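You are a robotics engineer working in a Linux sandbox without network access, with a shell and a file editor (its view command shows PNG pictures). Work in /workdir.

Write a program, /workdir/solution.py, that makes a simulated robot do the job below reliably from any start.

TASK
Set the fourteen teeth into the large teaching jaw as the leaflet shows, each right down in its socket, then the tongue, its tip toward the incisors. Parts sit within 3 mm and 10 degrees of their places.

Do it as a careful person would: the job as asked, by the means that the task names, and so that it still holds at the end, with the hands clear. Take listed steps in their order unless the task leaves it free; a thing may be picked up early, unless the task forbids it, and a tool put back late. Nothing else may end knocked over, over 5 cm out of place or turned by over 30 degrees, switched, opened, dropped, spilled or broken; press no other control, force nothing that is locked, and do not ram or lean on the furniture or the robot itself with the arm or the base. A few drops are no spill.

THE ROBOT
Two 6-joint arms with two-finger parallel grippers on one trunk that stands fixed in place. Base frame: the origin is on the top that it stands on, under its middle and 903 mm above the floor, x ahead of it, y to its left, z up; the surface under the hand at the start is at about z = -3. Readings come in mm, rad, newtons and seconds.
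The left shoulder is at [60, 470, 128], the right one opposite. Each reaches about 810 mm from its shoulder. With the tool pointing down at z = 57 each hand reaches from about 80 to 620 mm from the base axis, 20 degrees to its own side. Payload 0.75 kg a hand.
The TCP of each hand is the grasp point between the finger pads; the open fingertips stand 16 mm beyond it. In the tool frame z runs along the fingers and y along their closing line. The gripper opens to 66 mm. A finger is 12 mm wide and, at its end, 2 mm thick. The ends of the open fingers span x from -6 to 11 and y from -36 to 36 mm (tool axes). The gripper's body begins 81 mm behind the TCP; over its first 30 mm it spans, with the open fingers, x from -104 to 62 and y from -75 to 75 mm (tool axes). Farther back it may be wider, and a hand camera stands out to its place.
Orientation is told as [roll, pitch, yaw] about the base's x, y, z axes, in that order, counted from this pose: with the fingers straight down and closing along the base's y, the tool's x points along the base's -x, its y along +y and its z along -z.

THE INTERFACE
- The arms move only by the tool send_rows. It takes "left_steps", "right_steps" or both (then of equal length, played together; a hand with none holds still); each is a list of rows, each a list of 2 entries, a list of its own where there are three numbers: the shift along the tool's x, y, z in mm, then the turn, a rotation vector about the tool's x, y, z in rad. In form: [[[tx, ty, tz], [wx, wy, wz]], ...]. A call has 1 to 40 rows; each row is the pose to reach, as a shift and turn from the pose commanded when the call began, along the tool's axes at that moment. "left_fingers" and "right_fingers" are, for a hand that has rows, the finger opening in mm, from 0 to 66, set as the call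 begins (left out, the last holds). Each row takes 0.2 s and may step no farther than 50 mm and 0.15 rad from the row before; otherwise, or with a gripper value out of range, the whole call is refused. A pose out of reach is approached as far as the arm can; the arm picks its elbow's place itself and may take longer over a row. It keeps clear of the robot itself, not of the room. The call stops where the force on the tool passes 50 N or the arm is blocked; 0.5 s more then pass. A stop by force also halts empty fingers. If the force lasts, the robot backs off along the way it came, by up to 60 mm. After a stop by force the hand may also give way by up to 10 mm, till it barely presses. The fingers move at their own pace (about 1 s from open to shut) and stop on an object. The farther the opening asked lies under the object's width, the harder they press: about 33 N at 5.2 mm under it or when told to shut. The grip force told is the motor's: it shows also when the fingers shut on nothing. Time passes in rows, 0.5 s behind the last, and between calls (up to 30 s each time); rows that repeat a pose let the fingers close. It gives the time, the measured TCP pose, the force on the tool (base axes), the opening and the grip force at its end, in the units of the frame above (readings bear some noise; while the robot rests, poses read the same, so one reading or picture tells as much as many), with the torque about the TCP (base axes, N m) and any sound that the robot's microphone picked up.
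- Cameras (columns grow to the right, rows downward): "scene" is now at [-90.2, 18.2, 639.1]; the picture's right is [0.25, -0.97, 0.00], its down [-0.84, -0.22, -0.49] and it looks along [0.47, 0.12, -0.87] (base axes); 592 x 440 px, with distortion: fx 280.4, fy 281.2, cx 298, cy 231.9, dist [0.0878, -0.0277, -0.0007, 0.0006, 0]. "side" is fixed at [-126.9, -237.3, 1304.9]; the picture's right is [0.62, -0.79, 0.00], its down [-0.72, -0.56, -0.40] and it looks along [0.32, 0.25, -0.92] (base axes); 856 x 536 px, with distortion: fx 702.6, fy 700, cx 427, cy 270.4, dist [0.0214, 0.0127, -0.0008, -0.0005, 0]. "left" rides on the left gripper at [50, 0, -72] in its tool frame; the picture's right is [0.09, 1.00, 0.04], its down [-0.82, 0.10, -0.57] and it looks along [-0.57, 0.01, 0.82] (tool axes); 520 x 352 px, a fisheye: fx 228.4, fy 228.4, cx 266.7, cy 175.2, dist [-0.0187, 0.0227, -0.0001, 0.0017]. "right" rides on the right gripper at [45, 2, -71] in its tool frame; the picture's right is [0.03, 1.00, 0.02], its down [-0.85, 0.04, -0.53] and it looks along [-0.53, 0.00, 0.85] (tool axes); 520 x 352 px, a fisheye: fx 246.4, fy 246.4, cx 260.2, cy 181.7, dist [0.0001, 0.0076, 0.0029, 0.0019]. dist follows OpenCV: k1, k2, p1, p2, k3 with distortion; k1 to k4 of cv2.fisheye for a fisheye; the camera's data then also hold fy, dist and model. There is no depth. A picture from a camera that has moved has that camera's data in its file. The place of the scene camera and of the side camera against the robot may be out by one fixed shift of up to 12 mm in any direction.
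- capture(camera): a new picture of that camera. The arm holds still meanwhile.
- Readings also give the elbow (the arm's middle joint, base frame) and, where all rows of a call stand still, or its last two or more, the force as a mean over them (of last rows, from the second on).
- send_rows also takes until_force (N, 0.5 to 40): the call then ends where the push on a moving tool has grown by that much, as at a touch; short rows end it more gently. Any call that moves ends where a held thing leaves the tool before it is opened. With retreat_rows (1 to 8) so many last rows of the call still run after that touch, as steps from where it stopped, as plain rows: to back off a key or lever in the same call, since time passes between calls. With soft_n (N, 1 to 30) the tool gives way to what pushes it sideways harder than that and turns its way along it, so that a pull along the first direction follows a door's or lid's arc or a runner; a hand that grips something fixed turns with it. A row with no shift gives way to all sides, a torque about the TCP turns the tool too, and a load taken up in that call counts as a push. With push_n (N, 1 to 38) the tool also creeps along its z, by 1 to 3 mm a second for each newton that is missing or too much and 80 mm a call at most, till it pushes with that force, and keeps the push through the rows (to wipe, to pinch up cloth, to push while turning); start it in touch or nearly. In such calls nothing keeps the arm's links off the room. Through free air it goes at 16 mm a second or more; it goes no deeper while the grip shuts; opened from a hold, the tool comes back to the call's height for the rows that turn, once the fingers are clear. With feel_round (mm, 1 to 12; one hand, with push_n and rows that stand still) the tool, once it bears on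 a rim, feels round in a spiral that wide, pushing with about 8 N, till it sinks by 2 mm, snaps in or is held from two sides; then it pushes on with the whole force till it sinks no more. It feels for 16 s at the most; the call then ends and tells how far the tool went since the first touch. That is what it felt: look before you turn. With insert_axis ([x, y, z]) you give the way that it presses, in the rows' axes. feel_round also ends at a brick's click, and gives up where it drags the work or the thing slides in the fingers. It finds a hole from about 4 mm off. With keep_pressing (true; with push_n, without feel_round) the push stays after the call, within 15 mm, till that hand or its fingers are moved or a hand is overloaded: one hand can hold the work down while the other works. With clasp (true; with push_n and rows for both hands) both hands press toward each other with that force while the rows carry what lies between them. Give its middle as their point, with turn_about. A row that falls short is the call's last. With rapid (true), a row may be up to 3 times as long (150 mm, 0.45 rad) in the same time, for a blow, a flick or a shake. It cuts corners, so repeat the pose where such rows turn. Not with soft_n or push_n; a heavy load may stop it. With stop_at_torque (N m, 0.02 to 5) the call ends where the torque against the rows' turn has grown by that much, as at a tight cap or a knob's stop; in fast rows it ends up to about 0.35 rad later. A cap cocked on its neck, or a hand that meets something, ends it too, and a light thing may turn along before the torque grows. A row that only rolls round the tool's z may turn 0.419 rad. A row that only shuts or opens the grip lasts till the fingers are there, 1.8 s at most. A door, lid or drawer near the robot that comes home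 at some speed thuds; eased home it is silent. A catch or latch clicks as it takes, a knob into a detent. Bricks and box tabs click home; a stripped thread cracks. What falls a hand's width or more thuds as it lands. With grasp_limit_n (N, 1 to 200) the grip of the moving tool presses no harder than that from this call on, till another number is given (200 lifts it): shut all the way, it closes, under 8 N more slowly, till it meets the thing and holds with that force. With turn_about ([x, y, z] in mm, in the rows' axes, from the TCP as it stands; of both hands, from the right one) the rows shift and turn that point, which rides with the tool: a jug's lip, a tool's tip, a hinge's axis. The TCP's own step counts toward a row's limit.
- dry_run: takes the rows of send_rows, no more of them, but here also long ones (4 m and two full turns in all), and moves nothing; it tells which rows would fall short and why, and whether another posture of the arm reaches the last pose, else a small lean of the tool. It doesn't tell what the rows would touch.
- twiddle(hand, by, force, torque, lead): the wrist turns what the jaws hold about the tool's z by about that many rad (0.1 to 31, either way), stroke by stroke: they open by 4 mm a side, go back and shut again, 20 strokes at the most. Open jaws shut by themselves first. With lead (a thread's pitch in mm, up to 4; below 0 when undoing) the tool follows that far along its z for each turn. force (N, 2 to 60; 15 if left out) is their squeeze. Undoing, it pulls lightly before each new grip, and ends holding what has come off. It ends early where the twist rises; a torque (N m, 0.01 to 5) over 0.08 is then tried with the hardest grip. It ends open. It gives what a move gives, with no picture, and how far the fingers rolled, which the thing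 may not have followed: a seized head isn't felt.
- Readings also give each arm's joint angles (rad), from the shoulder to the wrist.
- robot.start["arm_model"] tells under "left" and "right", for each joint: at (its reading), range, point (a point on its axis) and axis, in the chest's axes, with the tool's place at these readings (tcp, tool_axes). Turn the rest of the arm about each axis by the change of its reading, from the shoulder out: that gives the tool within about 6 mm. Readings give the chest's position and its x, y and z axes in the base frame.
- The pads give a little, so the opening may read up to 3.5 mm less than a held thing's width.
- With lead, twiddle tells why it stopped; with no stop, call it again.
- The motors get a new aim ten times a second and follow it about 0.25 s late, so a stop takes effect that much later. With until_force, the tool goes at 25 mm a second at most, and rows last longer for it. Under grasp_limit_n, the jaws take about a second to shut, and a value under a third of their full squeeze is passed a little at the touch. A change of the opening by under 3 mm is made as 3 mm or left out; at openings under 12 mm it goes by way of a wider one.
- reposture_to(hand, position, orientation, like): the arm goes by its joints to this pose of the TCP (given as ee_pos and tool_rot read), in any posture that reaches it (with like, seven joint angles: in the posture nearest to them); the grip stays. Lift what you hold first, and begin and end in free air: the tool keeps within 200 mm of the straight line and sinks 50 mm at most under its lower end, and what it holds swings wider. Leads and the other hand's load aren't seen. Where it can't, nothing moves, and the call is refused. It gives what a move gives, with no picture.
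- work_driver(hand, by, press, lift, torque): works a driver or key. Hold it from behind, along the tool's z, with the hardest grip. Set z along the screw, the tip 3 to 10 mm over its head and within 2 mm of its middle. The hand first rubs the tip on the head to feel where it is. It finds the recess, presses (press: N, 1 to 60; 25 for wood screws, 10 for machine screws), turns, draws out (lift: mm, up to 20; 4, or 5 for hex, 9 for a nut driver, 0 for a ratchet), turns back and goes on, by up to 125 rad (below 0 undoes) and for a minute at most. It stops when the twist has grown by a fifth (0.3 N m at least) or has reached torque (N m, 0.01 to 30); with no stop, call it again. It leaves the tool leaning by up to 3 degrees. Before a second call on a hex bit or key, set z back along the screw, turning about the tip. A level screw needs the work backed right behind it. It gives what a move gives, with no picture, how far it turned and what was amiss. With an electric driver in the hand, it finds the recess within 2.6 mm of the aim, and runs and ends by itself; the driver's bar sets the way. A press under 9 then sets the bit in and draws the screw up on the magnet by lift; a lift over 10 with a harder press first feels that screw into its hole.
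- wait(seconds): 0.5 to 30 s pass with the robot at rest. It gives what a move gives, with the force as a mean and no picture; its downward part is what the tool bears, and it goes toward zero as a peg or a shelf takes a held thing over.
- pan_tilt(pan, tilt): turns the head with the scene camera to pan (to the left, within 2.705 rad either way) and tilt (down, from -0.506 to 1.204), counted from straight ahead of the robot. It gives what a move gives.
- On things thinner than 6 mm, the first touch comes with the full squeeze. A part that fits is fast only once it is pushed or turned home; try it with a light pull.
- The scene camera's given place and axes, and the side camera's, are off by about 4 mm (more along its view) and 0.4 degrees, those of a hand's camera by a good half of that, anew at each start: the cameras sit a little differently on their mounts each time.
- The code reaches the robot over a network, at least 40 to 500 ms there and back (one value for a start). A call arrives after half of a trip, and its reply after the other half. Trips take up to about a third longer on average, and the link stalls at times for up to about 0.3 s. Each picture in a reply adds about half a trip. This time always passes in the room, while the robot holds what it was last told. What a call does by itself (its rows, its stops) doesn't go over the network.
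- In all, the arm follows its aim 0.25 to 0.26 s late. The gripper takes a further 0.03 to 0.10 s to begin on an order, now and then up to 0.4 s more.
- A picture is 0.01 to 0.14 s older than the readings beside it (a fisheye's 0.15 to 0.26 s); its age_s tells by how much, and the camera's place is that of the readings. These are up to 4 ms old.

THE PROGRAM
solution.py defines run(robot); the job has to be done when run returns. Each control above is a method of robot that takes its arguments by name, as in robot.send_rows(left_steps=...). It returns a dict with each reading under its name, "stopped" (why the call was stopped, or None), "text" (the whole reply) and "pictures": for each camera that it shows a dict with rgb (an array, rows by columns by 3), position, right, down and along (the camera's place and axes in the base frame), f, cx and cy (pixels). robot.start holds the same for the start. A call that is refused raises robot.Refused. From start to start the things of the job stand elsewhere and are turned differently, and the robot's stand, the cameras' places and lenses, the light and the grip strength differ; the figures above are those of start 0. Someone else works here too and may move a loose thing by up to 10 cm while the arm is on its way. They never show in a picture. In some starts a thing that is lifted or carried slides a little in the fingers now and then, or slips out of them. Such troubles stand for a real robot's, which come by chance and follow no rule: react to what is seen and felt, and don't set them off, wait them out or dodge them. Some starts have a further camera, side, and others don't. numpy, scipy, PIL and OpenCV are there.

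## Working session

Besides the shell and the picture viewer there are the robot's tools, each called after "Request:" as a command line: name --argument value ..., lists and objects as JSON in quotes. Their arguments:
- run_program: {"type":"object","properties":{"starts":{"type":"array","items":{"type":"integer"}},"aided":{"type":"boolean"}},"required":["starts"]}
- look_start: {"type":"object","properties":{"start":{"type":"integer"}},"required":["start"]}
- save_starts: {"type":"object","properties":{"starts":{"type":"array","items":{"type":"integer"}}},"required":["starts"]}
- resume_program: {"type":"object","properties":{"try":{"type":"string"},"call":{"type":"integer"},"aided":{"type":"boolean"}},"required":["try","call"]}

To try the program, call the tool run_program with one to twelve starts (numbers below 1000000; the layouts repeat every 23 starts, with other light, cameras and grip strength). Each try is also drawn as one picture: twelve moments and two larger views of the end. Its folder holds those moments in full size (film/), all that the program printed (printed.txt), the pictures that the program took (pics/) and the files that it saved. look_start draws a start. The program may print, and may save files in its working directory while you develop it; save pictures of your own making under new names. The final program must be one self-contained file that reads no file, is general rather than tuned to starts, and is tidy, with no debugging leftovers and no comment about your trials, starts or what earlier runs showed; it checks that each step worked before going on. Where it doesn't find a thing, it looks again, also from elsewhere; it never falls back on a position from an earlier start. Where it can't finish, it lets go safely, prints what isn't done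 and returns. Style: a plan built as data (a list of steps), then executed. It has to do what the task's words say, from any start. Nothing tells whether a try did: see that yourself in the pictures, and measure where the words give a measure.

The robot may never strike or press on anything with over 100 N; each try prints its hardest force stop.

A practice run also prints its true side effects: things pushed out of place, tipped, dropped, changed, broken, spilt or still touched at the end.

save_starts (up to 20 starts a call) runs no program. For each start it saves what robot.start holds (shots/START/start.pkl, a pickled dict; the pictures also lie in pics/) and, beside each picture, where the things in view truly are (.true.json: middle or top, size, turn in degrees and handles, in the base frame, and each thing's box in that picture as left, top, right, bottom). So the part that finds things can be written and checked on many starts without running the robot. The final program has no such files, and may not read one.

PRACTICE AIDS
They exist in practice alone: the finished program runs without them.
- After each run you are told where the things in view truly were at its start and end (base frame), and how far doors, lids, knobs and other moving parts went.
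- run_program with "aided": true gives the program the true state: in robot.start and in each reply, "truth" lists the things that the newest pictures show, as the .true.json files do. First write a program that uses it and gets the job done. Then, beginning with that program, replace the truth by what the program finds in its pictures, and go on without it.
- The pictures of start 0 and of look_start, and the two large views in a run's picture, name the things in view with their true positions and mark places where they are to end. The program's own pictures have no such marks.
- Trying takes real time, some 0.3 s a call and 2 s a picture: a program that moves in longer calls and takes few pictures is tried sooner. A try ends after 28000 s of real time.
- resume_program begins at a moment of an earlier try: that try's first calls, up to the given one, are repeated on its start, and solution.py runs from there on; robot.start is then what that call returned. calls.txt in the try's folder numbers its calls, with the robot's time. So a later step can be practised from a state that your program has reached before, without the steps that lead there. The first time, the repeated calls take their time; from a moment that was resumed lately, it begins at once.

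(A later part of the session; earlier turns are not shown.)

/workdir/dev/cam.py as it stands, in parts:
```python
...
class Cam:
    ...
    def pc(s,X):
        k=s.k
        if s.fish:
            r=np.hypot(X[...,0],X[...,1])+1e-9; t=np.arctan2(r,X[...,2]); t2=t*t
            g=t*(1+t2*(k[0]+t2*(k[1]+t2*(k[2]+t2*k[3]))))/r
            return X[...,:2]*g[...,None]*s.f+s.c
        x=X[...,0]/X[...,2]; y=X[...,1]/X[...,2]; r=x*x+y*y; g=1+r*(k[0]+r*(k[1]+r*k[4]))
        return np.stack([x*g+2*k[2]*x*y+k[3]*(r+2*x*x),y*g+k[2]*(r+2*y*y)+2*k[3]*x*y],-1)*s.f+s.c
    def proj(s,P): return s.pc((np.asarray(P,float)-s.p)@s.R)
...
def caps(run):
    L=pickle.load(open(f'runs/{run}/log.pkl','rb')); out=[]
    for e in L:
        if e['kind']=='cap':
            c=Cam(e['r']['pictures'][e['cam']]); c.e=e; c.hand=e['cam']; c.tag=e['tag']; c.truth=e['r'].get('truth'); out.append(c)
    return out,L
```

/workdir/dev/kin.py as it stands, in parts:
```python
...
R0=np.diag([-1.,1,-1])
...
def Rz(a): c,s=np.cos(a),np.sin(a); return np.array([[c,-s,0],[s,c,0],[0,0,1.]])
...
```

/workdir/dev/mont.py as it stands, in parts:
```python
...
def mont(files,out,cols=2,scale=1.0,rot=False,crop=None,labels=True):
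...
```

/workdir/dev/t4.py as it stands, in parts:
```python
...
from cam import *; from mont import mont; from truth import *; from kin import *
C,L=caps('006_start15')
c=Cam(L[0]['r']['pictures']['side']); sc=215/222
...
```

View /workdir/v/a.png

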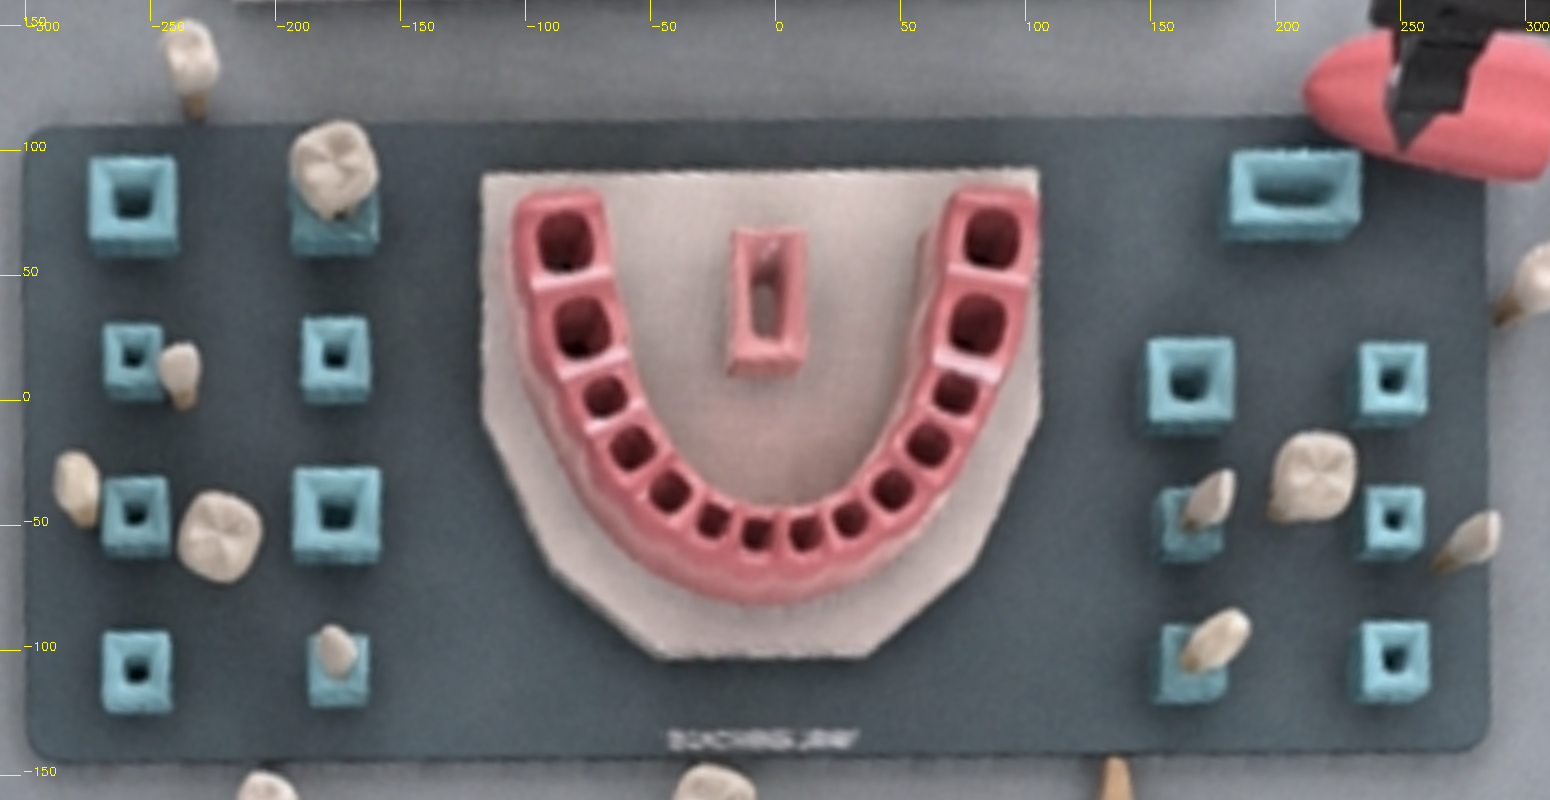

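```bash
cd /workdir; cat > dev/kit0.py <<'E'
import numpy as np, cv2
from scipy.spatial.transform import Rotation as Rot
from kin import Rz
P0=dict(
 mat=[292.,-136,117,8], 
 hx=[170.5,250.5], hyl=[-102,-39.5,23,85], hyr=[-101.5,-46,9.5], ht=[210,86],
 hs=[24,24,26,25,27,28,35,33,52,26], hh=[16.,16],
 base=[111,96,111,0,84,-62,42,-96,14], jaw=[0.,0,0],
 sock=[[9,-57,.1,7,7],[27,-52,.4,7,7],[43,-41,.75,8,8],[58,-24,1.0,8.5,9],[68,-4,1.2,8.5,9],[77,24,1.33,12,11.5],[83,58,1.45,12,11.5]], sz=[55.,0,3],
 post=[40,13,25,38],
 footo=[[0,-77],[20,-74],[40,-66],[58,-53],[74,-34],[86,-12],[96,16],[102,46],[105,74]],
 footi=[[0,-38],[11,-36],[22,-31],[32,-22],[41,-10],[49,6],[55,28],[60,52],[62,76]],
)
def flat(P): return np.concatenate([np.ravel(np.array(P[k],float)) for k in P0])
def unflat(x):
    P={}; i=0
    for k in P0:
        a=np.array(P0[k],float); P[k]=x[i:i+a.size].reshape(a.shape); i+=a.size
    return P
def holders(P):
    H=[]; hs=np.reshape(P['hs'],(5,2))
    for x,ys,ks in ((-P['hx'][0],P['hyl'],(0,3,2,3)),(-P['hx'][1],P['hyl'],(2,1,0,3)),(P['hx'][0],P['hyr'],(1,0,3)),(P['hx'][1],P['hyr'],(2,0,2))):
        for y,k in zip(ys,ks): H.append((x,y,*hs[k],P['hh'][0]))
    H.append((*P['ht'],*hs[4],P['hh'][1]))
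    return H
def rect(x,y,w,d): return np.array([[x-w/2,y-d/2],[x+w/2,y-d/2],[x+w/2,y+d/2],[x-w/2,y+d/2]])
UP=np.array([0,0,1.])
def prism(poly,z0,z1,ns,kind,skip=0.0,vert=True,bottom=True):
    out=[]; n=len(poly)
    N=[]
    for i in range(n):
        d=poly[(i+1)%n]-poly[i]; N.append(np.array([d[1],-d[0],0])/np.hypot(*d))
    for i in range(n):
        a,b=poly[i],poly[(i+1)%n]; T=np.array([-N[i][1],N[i][0],0]); m=ns[i%len(ns)]
        for t in skip+(1-2*skip)*(np.arange(m)+.5)/m:
            q=a+(b-a)*t
            out.append([*q,z1,*T,*N[i],*UP,kind])
            if bottom: out.append([*q,z0,*T,*N[i],*-UP,kind])
        if vert: out.append([*a,(z0+z1)/2,*UP,*N[i],*N[i-1],kind])
    return out
def basepoly(P):
    b=np.reshape(P['base'][:8],(4,2)); return np.vstack([b[::-1],b*[-1,1]])
def sockets(P):
    S=np.array(P['sock'],float); return np.vstack([(S*[-1,1,-1,1,1])[::-1],S])
def curve(pts,m):
    from scipy.interpolate import CubicSpline
    pts=np.array(pts,float); pts[0,0]=0
    a=np.vstack([(pts[1:]*[-1,1])[::-1],pts]); cs=CubicSpline(np.arange(len(a)),a); t=np.linspace(0.15,len(a)-1.15,m)
    d=cs(t,1); return cs(t),d/np.linalg.norm(d,axis=1,keepdims=True)
def edges(P):
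    E=[]
    m=P['mat']; E+=prism(np.array([[-m[0],m[1]],[m[0],m[1]],[m[0],m[2]],[-m[0],m[2]]]),-m[3],0,(50,22),0,0.06,False)
    for x,y,w,d,h in holders(P): E+=prism(rect(x,y,w,d),0,h,(3,),1,0.1)
    n0=len(E)
    E+=prism(basepoly(P),0,P['base'][8],(6,7,10,22,10,7,6,9),2,0.05,False)
    for pts,sg in ((P['footo'],1),(P['footi'],-1)):
        c,d=curve(pts,48)
        for q,t in zip(c,d): E.append([*q,P['base'][8],*t,0,sg*t[1],-sg*t[0],0.12,*-UP,3])
    E+=prism(rect(0,P['post'][0],2*P['post'][1],2*P['post'][2]),P['base'][8],P['post'][3],(3,6),3,0.1)
    e=P['sz'][2]
    for x,y,a,w,d in sockets(P):
        R=Rz(a)
        for t in (np.arange(12)+.5)*np.pi/6:
            c,s=np.cos(t),np.sin(t); r=(abs(c)**e+abs(s)**e)**(-1/e)
            q=R@[w*r*c,d*r*s,0]+[x,y,P['sz'][0]+P['sz'][1]*np.cos(2*t)]
            n=R@[np.sign(c)*abs(c)**(e-1)/w,np.sign(s)*abs(s)**(e-1)/d,0]; n/=np.linalg.norm(n)
            E.append([*q,-n[1],n[0],0,*(UP+.1*n),*(-UP+.1*n),4])
    E=np.array(E); R=Rz(P['jaw'][2]/100)
    for k in range(0,12,3): E[n0:,k:k+3]=E[n0:,k:k+3]@R.T
    E[n0:,:2]+=P['jaw'][:2]
    return E
W=np.array([[-.33,-.33,-.33],[0,.5,.5],[.6,.4,0],[1,-1,0],[-1,0,0.]])
def hmap(P):
    H=np.full((400,800),-8,np.float32)
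    def fill(poly,z):
        m=np.zeros(H.shape,np.uint8); cv2.fillPoly(m,[np.round((np.array(poly)+[400,200])*16).astype(np.int32)],1,shift=4); H[m>0]=np.maximum(H[m>0],z)
    m=P['mat']; fill(rect(0,(m[1]+m[2])/2,2*m[0],m[2]-m[1]),0)
    for x,y,w,d,h in holders(P): fill(rect(x,y,w,d),h)
    fill(basepoly(P),P['base'][8]); fill(rect(0,P['post'][0],2*P['post'][1],2*P['post'][2]),P['post'][3])
    o=curve(P['footo'],40)[0]; i=curve(P['footi'],40)[0]
    for t,z in ((0,25),(.06,40),(.15,P['sz'][0]-2)): fill(np.vstack([o+(i-o)*t,(i+(o-i)*t)[::-1]]),z)
    return cv2.erode(H,np.ones((3,3)))
def visible(H,X,eye):
    d=eye-X; d/=np.linalg.norm(d,axis=1,keepdims=True)
    t=np.arange(3,130,3.); Q=X[:,None]+d[:,None]*t[:,None]
    ix=np.clip(np.round(Q[...,0]+400).astype(int),0,799); iy=np.clip(np.round(Q[...,1]+200).astype(int),0,399)
    return ~(H[iy,ix]>Q[...,2]+.5).any(1)
def select(c,E,H,mask):
    X=E[:,:3]; v=c.p-X; v/=np.linalg.norm(v,axis=1,keepdims=True)
    a=(v*E[:,6:9]).sum(1); b=(v*E[:,9:12]).sum(1)
    ok=(a*b<0)&(np.maximum(a,b)>.08)&(-v@c.R[:,2]>0.2)
    i=np.nonzero(ok)[0]; uv=c.proj(X[i]); h,w=mask.shape
    ok=(uv[:,0]>3)&(uv[:,0]<w-4)&(uv[:,1]>3)&(uv[:,1]<h-4); i=i[ok]; uv=uv[ok]
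    ok=mask[np.round(uv[:,1]).astype(int),np.round(uv[:,0]).astype(int)]; i=i[ok]; uv=uv[ok]
    ok=visible(H,X[i],c.p); i=i[ok]; uv=uv[ok]
    t=c.proj(X[i]+E[i,3:6]*.5)-uv; n=np.stack([t[:,1],-t[:,0]],1); n/=np.linalg.norm(n,axis=1,keepdims=True)+1e-9
    o=c.proj(X[i]+(E[i,6:9]+E[i,9:12])*.5)-uv; n*=np.where((o*n).sum(1)<0,-1,1)[:,None]
    return i,uv,n
def search(img,uv,n,w,reach):
    st=0.5; s=np.arange(-reach-1,reach+1.01,st); t=np.stack([-n[:,1],n[:,0]],1)
    prof=0
    for k in(-1,0,1):
        Q=((uv+t*k)[:,None]+n[:,None]*s[:,None]).astype(np.float32)
        prof=prof+(cv2.remap(img,Q[...,0],Q[...,1],cv2.INTER_LINEAR,borderMode=cv2.BORDER_REPLICATE)*w[:,None]).sum(-1)/3
    g=prof[:,:-2]-prof[:,2:]; g=(g[:,:-2]+2*g[:,1:-1]+g[:,2:])/4; s=s[2:-2]
    k=np.argmax(np.where((g[:,1:-1]>=g[:,:-2])&(g[:,1:-1]>=g[:,2:]),g[:,1:-1],0)*np.exp(-.5*(s[1:-1]/reach)**2),1)+1; r=np.arange(len(k))
    a,b,c=g[r,k-1],g[r,k],g[r,k+1]
    d=s[k]+st*np.clip((a-c)/(2*(a-2*b+c)-1e-9),-1,1)
    return d,np.where((b>=a)&(b>=c),b,0)
def move(c,x):
    c.p=c.p+c.R@x[:3]; c.R=c.R@Rot.from_rotvec(x[3:]/200).as_matrix()
def jac(c,X,n):
    Y=(X-c.p)@c.R; u=c.pc(Y); G=np.stack([((c.pc(Y+np.eye(3)[k]*.01)-u)*n).sum(1)*100 for k in range(3)],1)
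    return np.hstack([-G,-np.cross(Y,G)/200]),G@c.R.T
def prep(c):
    c.img=np.log(cv2.GaussianBlur(c.rgb.astype(np.float32),(0,0),.6)+40)
def refine(c,E,H,mask,reaches=(8,5,3,2,2)):
    for reach in reaches:
        i,uv,n=select(c,E,H,mask); d,g=search(c.img,uv,n,W[E[i,12].astype(int)],reach)
        J,_=jac(c,E[i,:3],n); w0=np.clip((g-.015)/.04,0,1); x=np.zeros(6)
        for it in range(6):
            w=w0/(1+((d-J@x)/(reach*(.5 if it<2 else .2)))**2); x=np.linalg.solve(J.T@(J*w[:,None])+np.eye(6)*.003,J.T@(w*d))
        move(c,x)
    r=d-J@x; c.fit=(i,uv+n*d[:,None],n,w0); return (w0*(abs(r)<.7)).sum(),len(i),np.sqrt((w*r*r).sum()/w.sum())
def coarse(c,E,H,mask,span=8,step=1.):
    i,uv,n=select(c,E,H,mask); k=E[i,12].astype(int)
    im=cv2.GaussianBlur(c.img,(0,0),1.6); G=np.stack([cv2.Sobel(im,-1,1,0),cv2.Sobel(im,-1,0,1)],-1)/8
    G=np.einsum('hwcd,kc->khwd',G,W); G/=np.linalg.norm(G,axis=-1,keepdims=True)+.02; G*=mask[None,:,:,None]
    J=np.stack([jac(c,E[i,:3],np.tile(e,(len(i),1)))[0] for e in np.eye(2)],1)
    a=np.radians(np.arange(-span,span+.01,step))*200
    X=np.stack(np.meshgrid([-8,0,8],a,a,a[::2]),-1).reshape(-1,4); X=np.hstack([np.zeros((len(X),2)),X])
    U=np.round(uv[None]+np.einsum('nij,hj->hni',J,X)).astype(int); h,w=mask.shape
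    v=-(G[k[None],np.clip(U[...,1],0,h-1),np.clip(U[...,0],0,w-1)]*n).sum(-1); sc=(v*abs(v)).sum(1)
    move(c,X[np.argmax(sc)])
def draw(c,E,H,mask,z=2):
    im=cv2.resize(c.rgb[...,::-1],None,fx=z,fy=z,interpolation=cv2.INTER_CUBIC); i,uv,n=select(c,E,H,mask)
    for u in uv: cv2.circle(im,tuple(np.round(((u+.5)*z-.5)*16).astype(int)),16,(0,255,255),-1,cv2.LINE_AA,4)
    return im
E
cat > dev/t5.py <<'E'
import sys; sys.path.insert(0,'dev')
from cam import *; from mont import mont; from kit0 import *
np.set_printoptions(precision=1,suppress=True,linewidth=200)
C,L=caps('006_start15')
M={}
for h in('left','right'):
    S=np.array([c.rgb.max(2) for c in C if c.hand==h]); m=np.percentile(S,90,axis=0)>118
    M[h]=cv2.erode(cv2.morphologyEx(m.astype(np.uint8),cv2.MORPH_OPEN,np.ones((5,5))),np.ones((9,9)))>0
mont([M[h][...,None].repeat(3,2).astype(np.uint8)*255 for h in M],'v/b.png')
sc=215/222; Rk=Rz(np.radians(-92)); pk=np.array([365,-99,-1.])
E=edges(P0); H=hmap(P0); ims=[]
for k,c in enumerate(C):
    c.p=(c.p-pk)@Rk/sc; c.R=Rk.T@c.R; prep(c); p0,R0=c.p.copy(),c.R.copy()
    coarse(c,E,H,M[c.hand]); c.q=refine(c,E,H,M[c.hand])
    if k%4==0: print(k,c.hand,np.array(c.q),c.p-p0,np.degrees(Rot.from_matrix(R0.T@c.R).as_rotvec()))
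    if k in(5,12,73,77,96,100): ims.append(draw(c,E,H,M[c.hand],1.8))
mont(ims,'v/a.png',2)
for c in C: del c.img
pickle.dump((C,M),open('v/C15.pkl','wb'))
E
time python3 dev/t5.py
```

```text
0 right [ 81.9 196.    0.4] [-6.  -0.3 -5.4] [-0.4 -2.1  4.9]
4 right [134.8 286.    0.4] [-8.6  5.9  0.6] [ 1.4 -3.3  4.8]
8 right [170.5 318.    0.4] [-5.6 -0.6  0.7] [ 0.1 -2.4  5.1]
12 right [155.  396.    0.4] [-6.2 11.7  3.8] [ 2.5 -2.5  5.1]
16 right [173.2 375.    0.4] [-8.   2.1  0.2] [ 0.6 -2.8  4.9]
20 right [146.7 346.    0.5] [-10.4   3.4  -5.1] [-0.9 -3.4  4.9]
24 right [179.6 310.    0.4] [-6.2 -7.9 -0.5] [ 0.9 -3.1  4.9]
28 right [100.8 222.    0.4] [ 2.3 14.8  3.3] [-2.4 -5.1  3.7]
32 right [127.7 319.    0.3] [ 0.7 -5.4  0.7] [ 0.1 -1.9  5.4]
36 right [134.8 242.    0.3] [-7.5 -0.3 -1.3] [-0.1 -2.9  4.8]
40 right [ 84.1 127.    0.3] [2.4 5.8 0.3] [-1.2 -3.3  4.7]
44 right [ 75.1 138.    0.4] [-1.4  2.8 -7.8] [ 0.7 -1.4  5.2]
48 right [209.3 479.    0.4] [-3.5 -5.9  0. ] [ 0.3 -2.1  5.1]
52 right [ 73.5 269.    0.4] [ 0.6 -3.1 -1.8] [-0.6 -1.7  4.6]
56 right [ 74.9 182.    0.3] [-4.3 -2.  -3.1] [ 0.6 -1.2  4.9]
60 right [44.3 87.   0.4] [-4.8  5.3 -1.4] [-0.4 -3.1  4.1]
64 right [ 82.9 205.    0.4] [-3.7  6.9 -9.8] [-2.4 -3.9  4.1]
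68 right [ 58.2 173.    0.4] [-9.8 -6.  -6.1] [-0.4 -3.   5.6]
72 right [107.9 402.    0.4] [ 3.2  6.1 -3.6] [-0.6 -1.6  4.2]
76 right [135.6 383.    0.5] [-5.1  8.9 -1.5] [ 2.2 -0.3  5.5]
80 right [114.8 336.    0.5] [-7.3 12.1 -4.3] [-1.  -3.9  5.4]
84 right [ 91.8 148.    0.3] [ 1.3  9.8 -0.5] [-0.2 -4.1  4.3]
88 right [128.1 228.    0.4] [-8.  -4.1  0.3] [ 0.1 -3.2  4.6]
92 right [173.7 398.    0.4] [ 0.1 -2.4  0.2] [-0.3 -1.3  6.1]
96 left [ 95.8 132.    0.3] [ 1.9  5.  -3.7] [-0.6  3.3 -1.6]
100 left [153.6 254.    0.3] [ 4.4 12.7 -3. ] [ 1.9  3.6 -1.2]
104 left [149.6 299.    0.4] [ 0.3  7.  -3.9] [ 0.4  3.2 -1.3]
108 left [ 86.1 120.    0.3] [-4.9  6.9 -7.5] [-1.4  2.2 -1.4]
112 left [154.4 373.    0.4] [-0.3  0.3 -4.6] [ 1.6  2.  -1.9]
116 left [53.7 94.   0.3] [-9.4  9.8 -6.8] [-2.2  1.1 -2.2]
120 left [134.8 234.    0.4] [-1.9  3.7 -1.4] [ 1.3  0.1 -2.6]
124 left [146.9 235.    0.3] [-2.2  4.6 -6.7] [-0.7  2.5 -1.2]
128 left [ 75.4 120.    0.3] [-9.8  8.8 -4.9] [-0.5  2.4 -1.7]
132 left [119.7 270.    0.4] [ 1.6  5.6 -2.5] [ 1.2  2.9 -1.3]
136 left [ 87.6 231.    0.4] [-2.2  3.2 -4.1] [-0.4 -0.8 -3.7]
140 left [ 86.5 212.    0.4] [ -0.3   7.2 -11.1] [-2.7 -0.6 -3.2]
144 left [102.8 334.    0.5] [11.7 -0.8  3. ] [ 2.9  3.8 -2.5]
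148 left [ 81.  141.    0.4] [-4.2  7.9 -8.7] [-1.3  1.6 -2.4]
real	0m32.071s
user	0m29.169s
sys	0m3.004s
```

View /workdir/v/a.png

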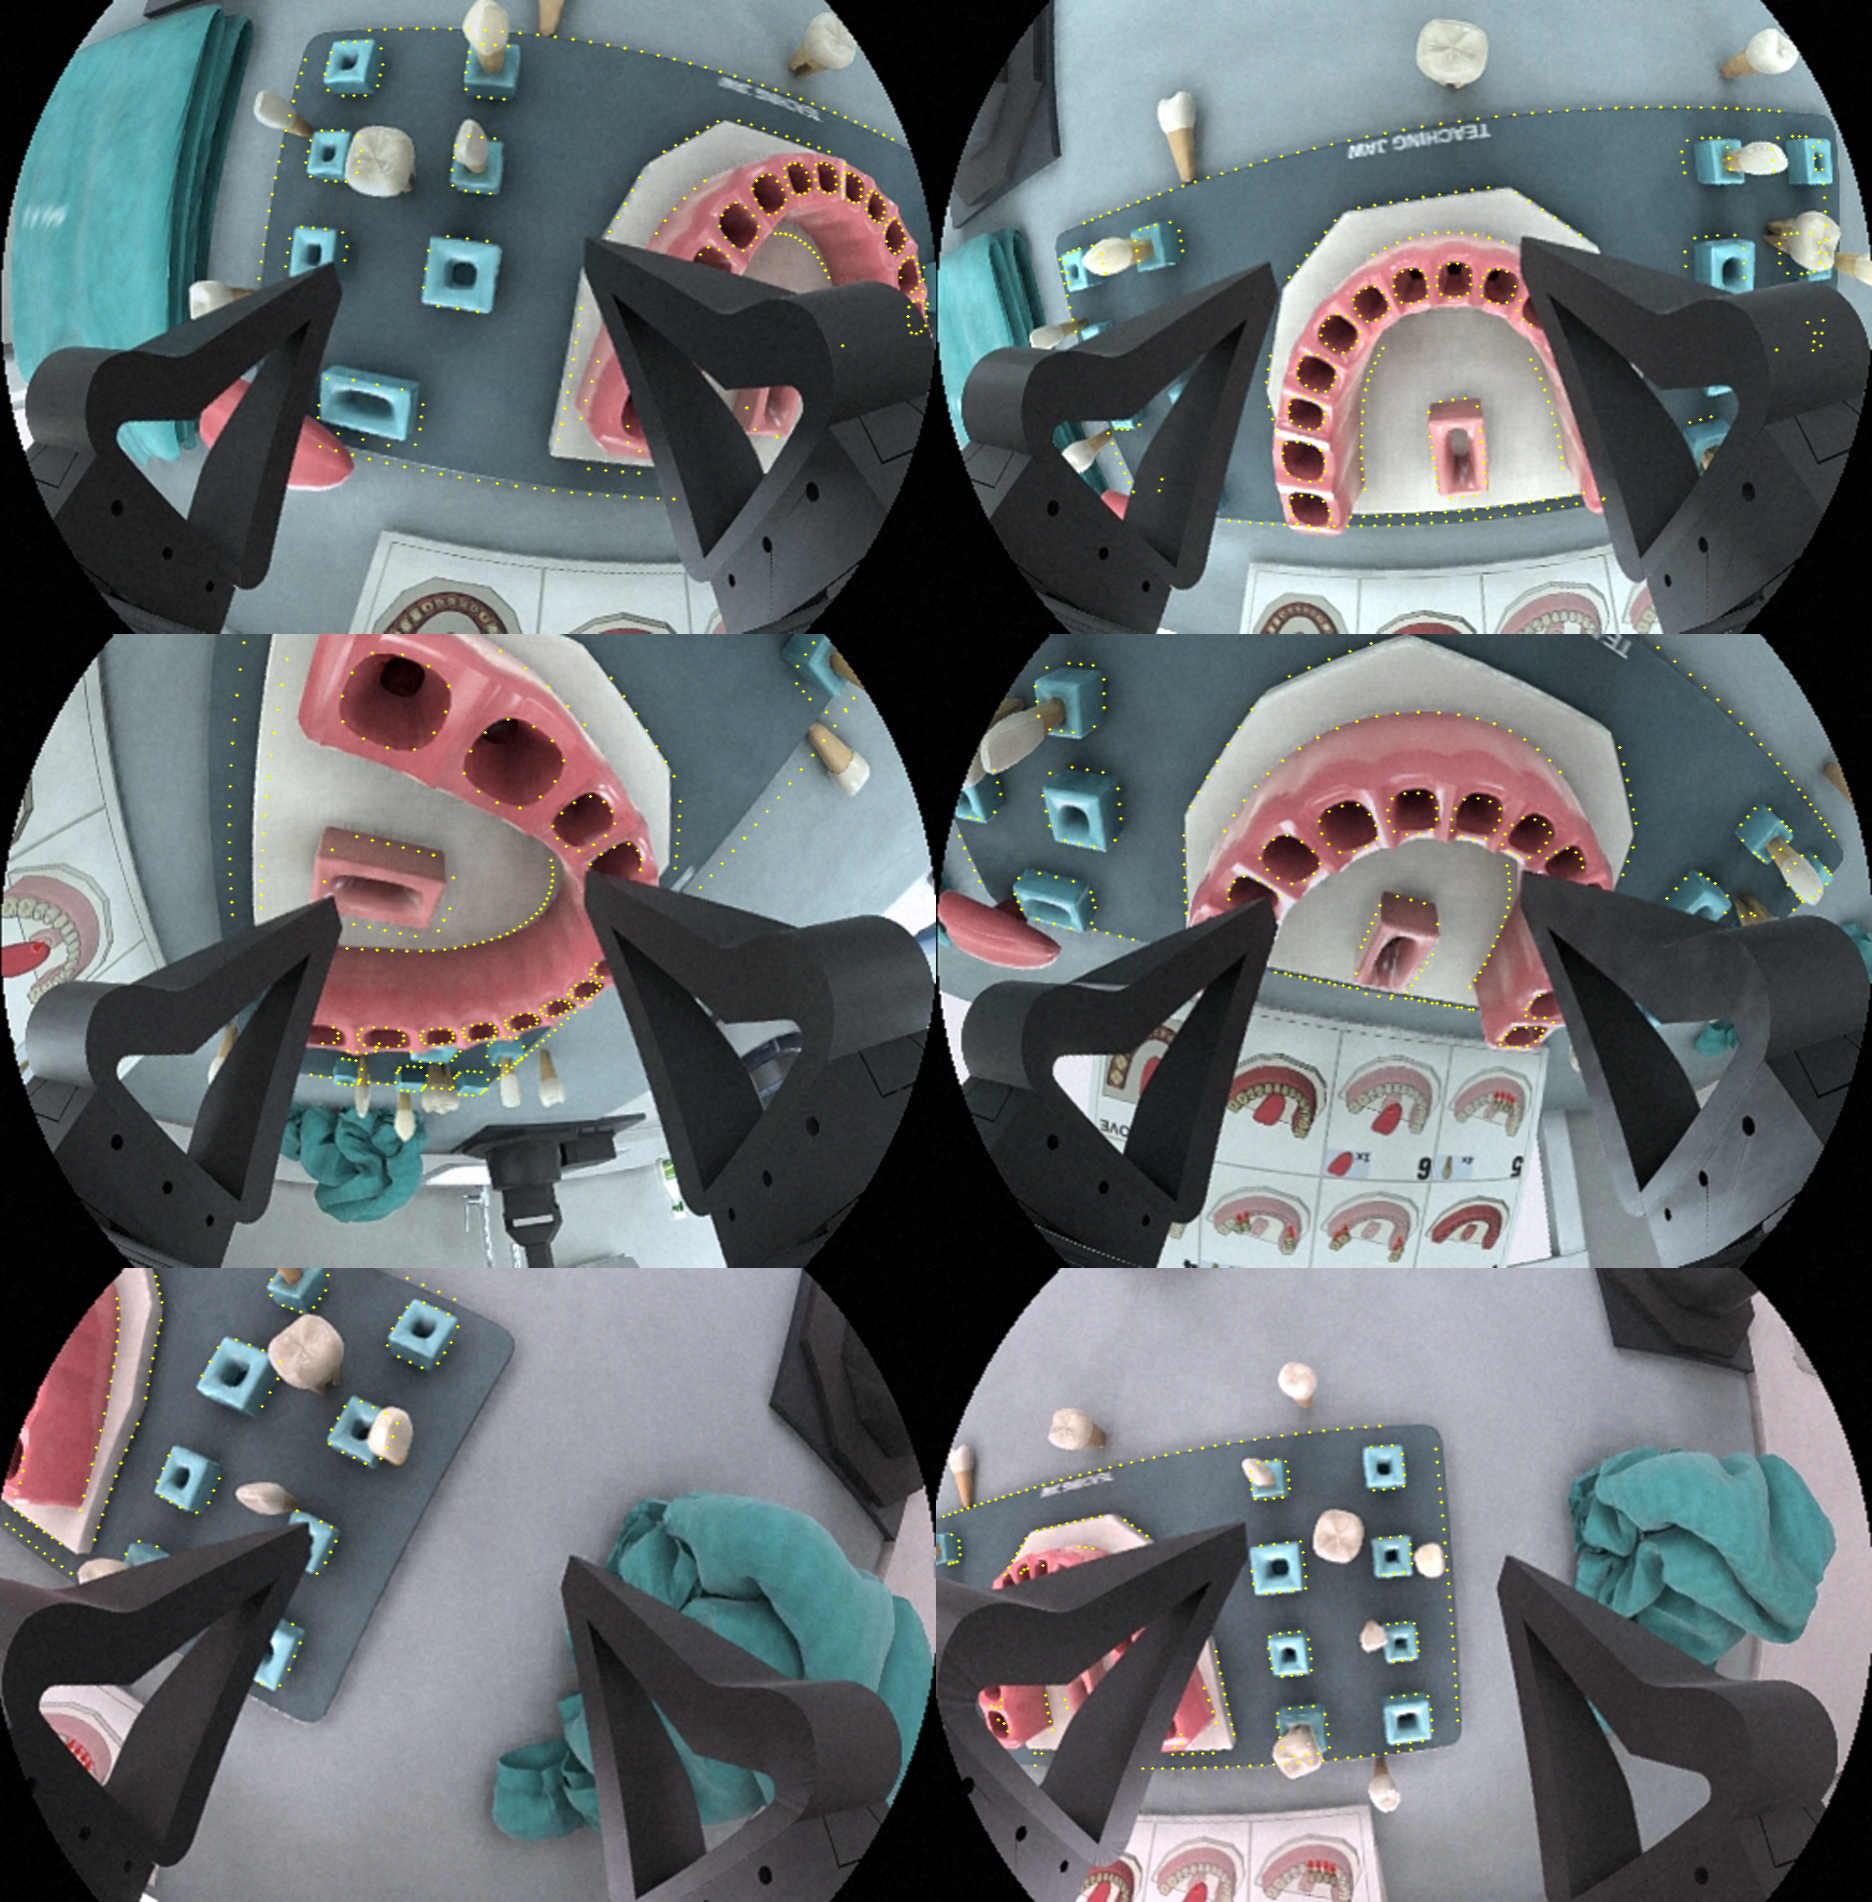

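```bash
cd /workdir; cat > dev/t6.py <<'E'
import sys; sys.path.insert(0,'dev')
from cam import *; from mont import mont; from kit0 import *
np.set_printoptions(precision=2,suppress=True,linewidth=200)
C,M=pickle.load(open('v/C15.pkl','rb'))
for c in C: prep(c)
x0=flat(P0); x=x0.copy(); names=[k for k in P0 for _ in np.ravel(P0[k])]
pri=np.full(len(x),.01); pri[names.index('hx')+1]=1e5; pri[names.index('jaw')+1]=1e5; pri[names.index('base')+1]=0.01
for k in('footo','footi'):
    for j in range(9):
        pri[names.index(k)+2*j+(0 if j<4 else 1)]=1e3
for it,reach in enumerate([10,10,8,8,6,6,5,4,3,3,2,2,2,2]):
    P=unflat(x); E=edges(P); H=hmap(P)
    D=np.stack([(edges(unflat(x+np.eye(len(x))[k]*1e-3))[:,:3]-E[:,:3])*1e3 for k in range(len(x))],-1)
    obs=[]
    for c in C:
        i,uv,n=select(c,E,H,M[c.hand]); d,g=search(c.img,uv,n,W[E[i,12].astype(int)],reach)
        J,G=jac(c,E[i,:3],n); obs.append((J,np.einsum('nk,nkp->np',G,D[i]),d,np.clip((g-.015)/.04,0,1),E[i,12]))
    dx=np.zeros(len(x)); ys=[np.zeros(6) for c in C]
    for sub in range(5):
        A=np.diag(pri).copy(); b=pri*(x0-x); st=[]
        k=names.index('base'); v=np.zeros(len(x)); v[k+1]=v[k+7]=1; A+=1e5*np.outer(v,v); b-=1e5*v*(v@x)
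        for (J,K,d,w0,_),y in zip(obs,ys):
            w=w0/(1+((d-J@y-K@dx)/(reach*(.6 if sub<2 else .25)))**2)
            U=np.linalg.inv(J.T@(J*w[:,None])+np.eye(6)*.01); V=J.T@(K*w[:,None]); e=J.T@(w*d)
            A+=K.T@(K*w[:,None])-V.T@U@V; b+=K.T@(w*d)-V.T@U@e; st.append((U,V,e))
        dx=np.linalg.solve(A,b); ys=[U@(e-V@dx) for U,V,e in st]
    x=x+dx
    for c,y in zip(C,ys): move(c,y)
    r=np.concatenate([d-J@y-K@dx for (J,K,d,w0,_),y in zip(obs,ys)]); kk=np.concatenate([o[4] for o in obs])
    print(it,reach,np.array([np.median(abs(r[kk==k])) for k in range(5)]),np.array([np.mean(abs(r[kk==k])<.7) for k in range(5)]))
    if it in(5,8):
        P=unflat(x); E=edges(P); H=hmap(P)
        for c in C: coarse(c,E,H,M[c.hand],2,.5); refine(c,E,H,M[c.hand],(6,4,3))
P=unflat(x)
for k in P: print(k,P[k].round(2).tolist())
E=edges(P); H=hmap(P)
print([(k,round(q[0]/q[1],2)) for k,q in enumerate(refine(c,E,H,M[c.hand],(2,)) for c in C) if q[0]/q[1]<.65])
mont([draw(C[k],E,H,M[C[k].hand],1.8) for k in (5,12,73,77)],'v/a.png',2)
for c in C: del c.img
pickle.dump((C,M,P),open('v/C15b.pkl','wb'))
E
time python3 dev/t6.py
```

```text
0 10 [0.35 0.54 0.23 0.3  0.55] [0.69 0.57 0.87 0.75 0.57]
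1 10 [0.35 0.49 0.21 0.3  0.32] [0.69 0.59 0.9  0.74 0.73]
2 8 [0.31 0.4  0.21 0.27 0.29] [0.73 0.65 0.92 0.77 0.77]
3 8 [0.3  0.4  0.21 0.27 0.29] [0.74 0.65 0.92 0.77 0.77]
4 6 [0.27 0.34 0.22 0.24 0.27] [0.78 0.7  0.93 0.8  0.8 ]
5 6 [0.26 0.34 0.22 0.24 0.27] [0.79 0.7  0.93 0.81 0.8 ]
6 5 [0.25 0.32 0.22 0.23 0.26] [0.8  0.72 0.93 0.82 0.82]
7 4 [0.25 0.31 0.22 0.23 0.25] [0.81 0.73 0.93 0.83 0.83]
8 3 [0.24 0.29 0.21 0.22 0.24] [0.81 0.74 0.93 0.83 0.84]
9 3 [0.25 0.3  0.21 0.22 0.24] [0.81 0.74 0.93 0.83 0.84]
10 2 [0.24 0.29 0.2  0.2  0.23] [0.81 0.74 0.93 0.84 0.84]
11 2 [0.24 0.29 0.2  0.19 0.23] [0.81 0.74 0.93 0.84 0.84]
12 2 [0.24 0.29 0.2  0.19 0.23] [0.81 0.75 0.93 0.84 0.84]
13 2 [0.24 0.29 0.2  0.19 0.23] [0.81 0.75 0.94 0.84 0.84]
mat [295.56, -134.06, 121.12, 9.58]
hx [170.23, 250.5]
hyl [-101.06, -38.85, 23.32, 85.4]
hyr [-101.1, -45.56, 9.94]
ht [212.37, 86.25]
hs [22.67, 24.0, 25.34, 26.43, 25.69, 27.74, 33.61, 32.6, 50.89, 28.19]
hh [17.87, 18.07]
base [110.42, 95.01, 110.25, -1.21, 83.5, -60.69, 41.5, -95.01, 14.67]
jaw [-0.05, -0.0, -0.06]
sock [[8.97, -61.72, 0.15, 6.1, 6.53], [26.1, -56.58, 0.44, 6.12, 6.51], [42.42, -45.41, 0.73, 7.57, 7.68], [56.55, -28.44, 0.99, 7.74, 8.36], [66.89, -8.83, 1.16, 7.66, 8.32], [75.64, 17.6, 1.33, 11.88, 10.71], [81.65, 50.37, 1.45, 11.86, 10.63]]
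sz [58.54, 0.71, 2.74]
post [38.41, 13.86, 24.75, 35.5]
footo [[0.0, -77.42], [20.0, -74.8], [40.0, -66.67], [58.0, -53.77], [73.77, -34.0], [85.16, -12.0], [96.8, 16.0], [102.11, 46.0], [106.57, 74.0]]
footi [[0.0, -47.27], [11.0, -46.18], [22.0, -41.39], [32.0, -32.26], [47.12, -10.0], [52.51, 6.0], [56.77, 28.0], [60.83, 52.0], [63.33, 76.0]]
[(19, np.float64(0.64)), (22, np.float64(0.61)), (50, np.float64(0.64)), (52, np.float64(0.5)), (53, np.float64(0.57)), (57, np.float64(0.53)), (68, np.float64(0.61)), (69, np.float64(0.62)), (71, np.float64(0.45)), (111, np.float64(0.62)), (133, np.float64(0.62)), (144, np.float64(0.62))]
real	0m48.859s
user	0m50.979s
sys	0m1.715s
```

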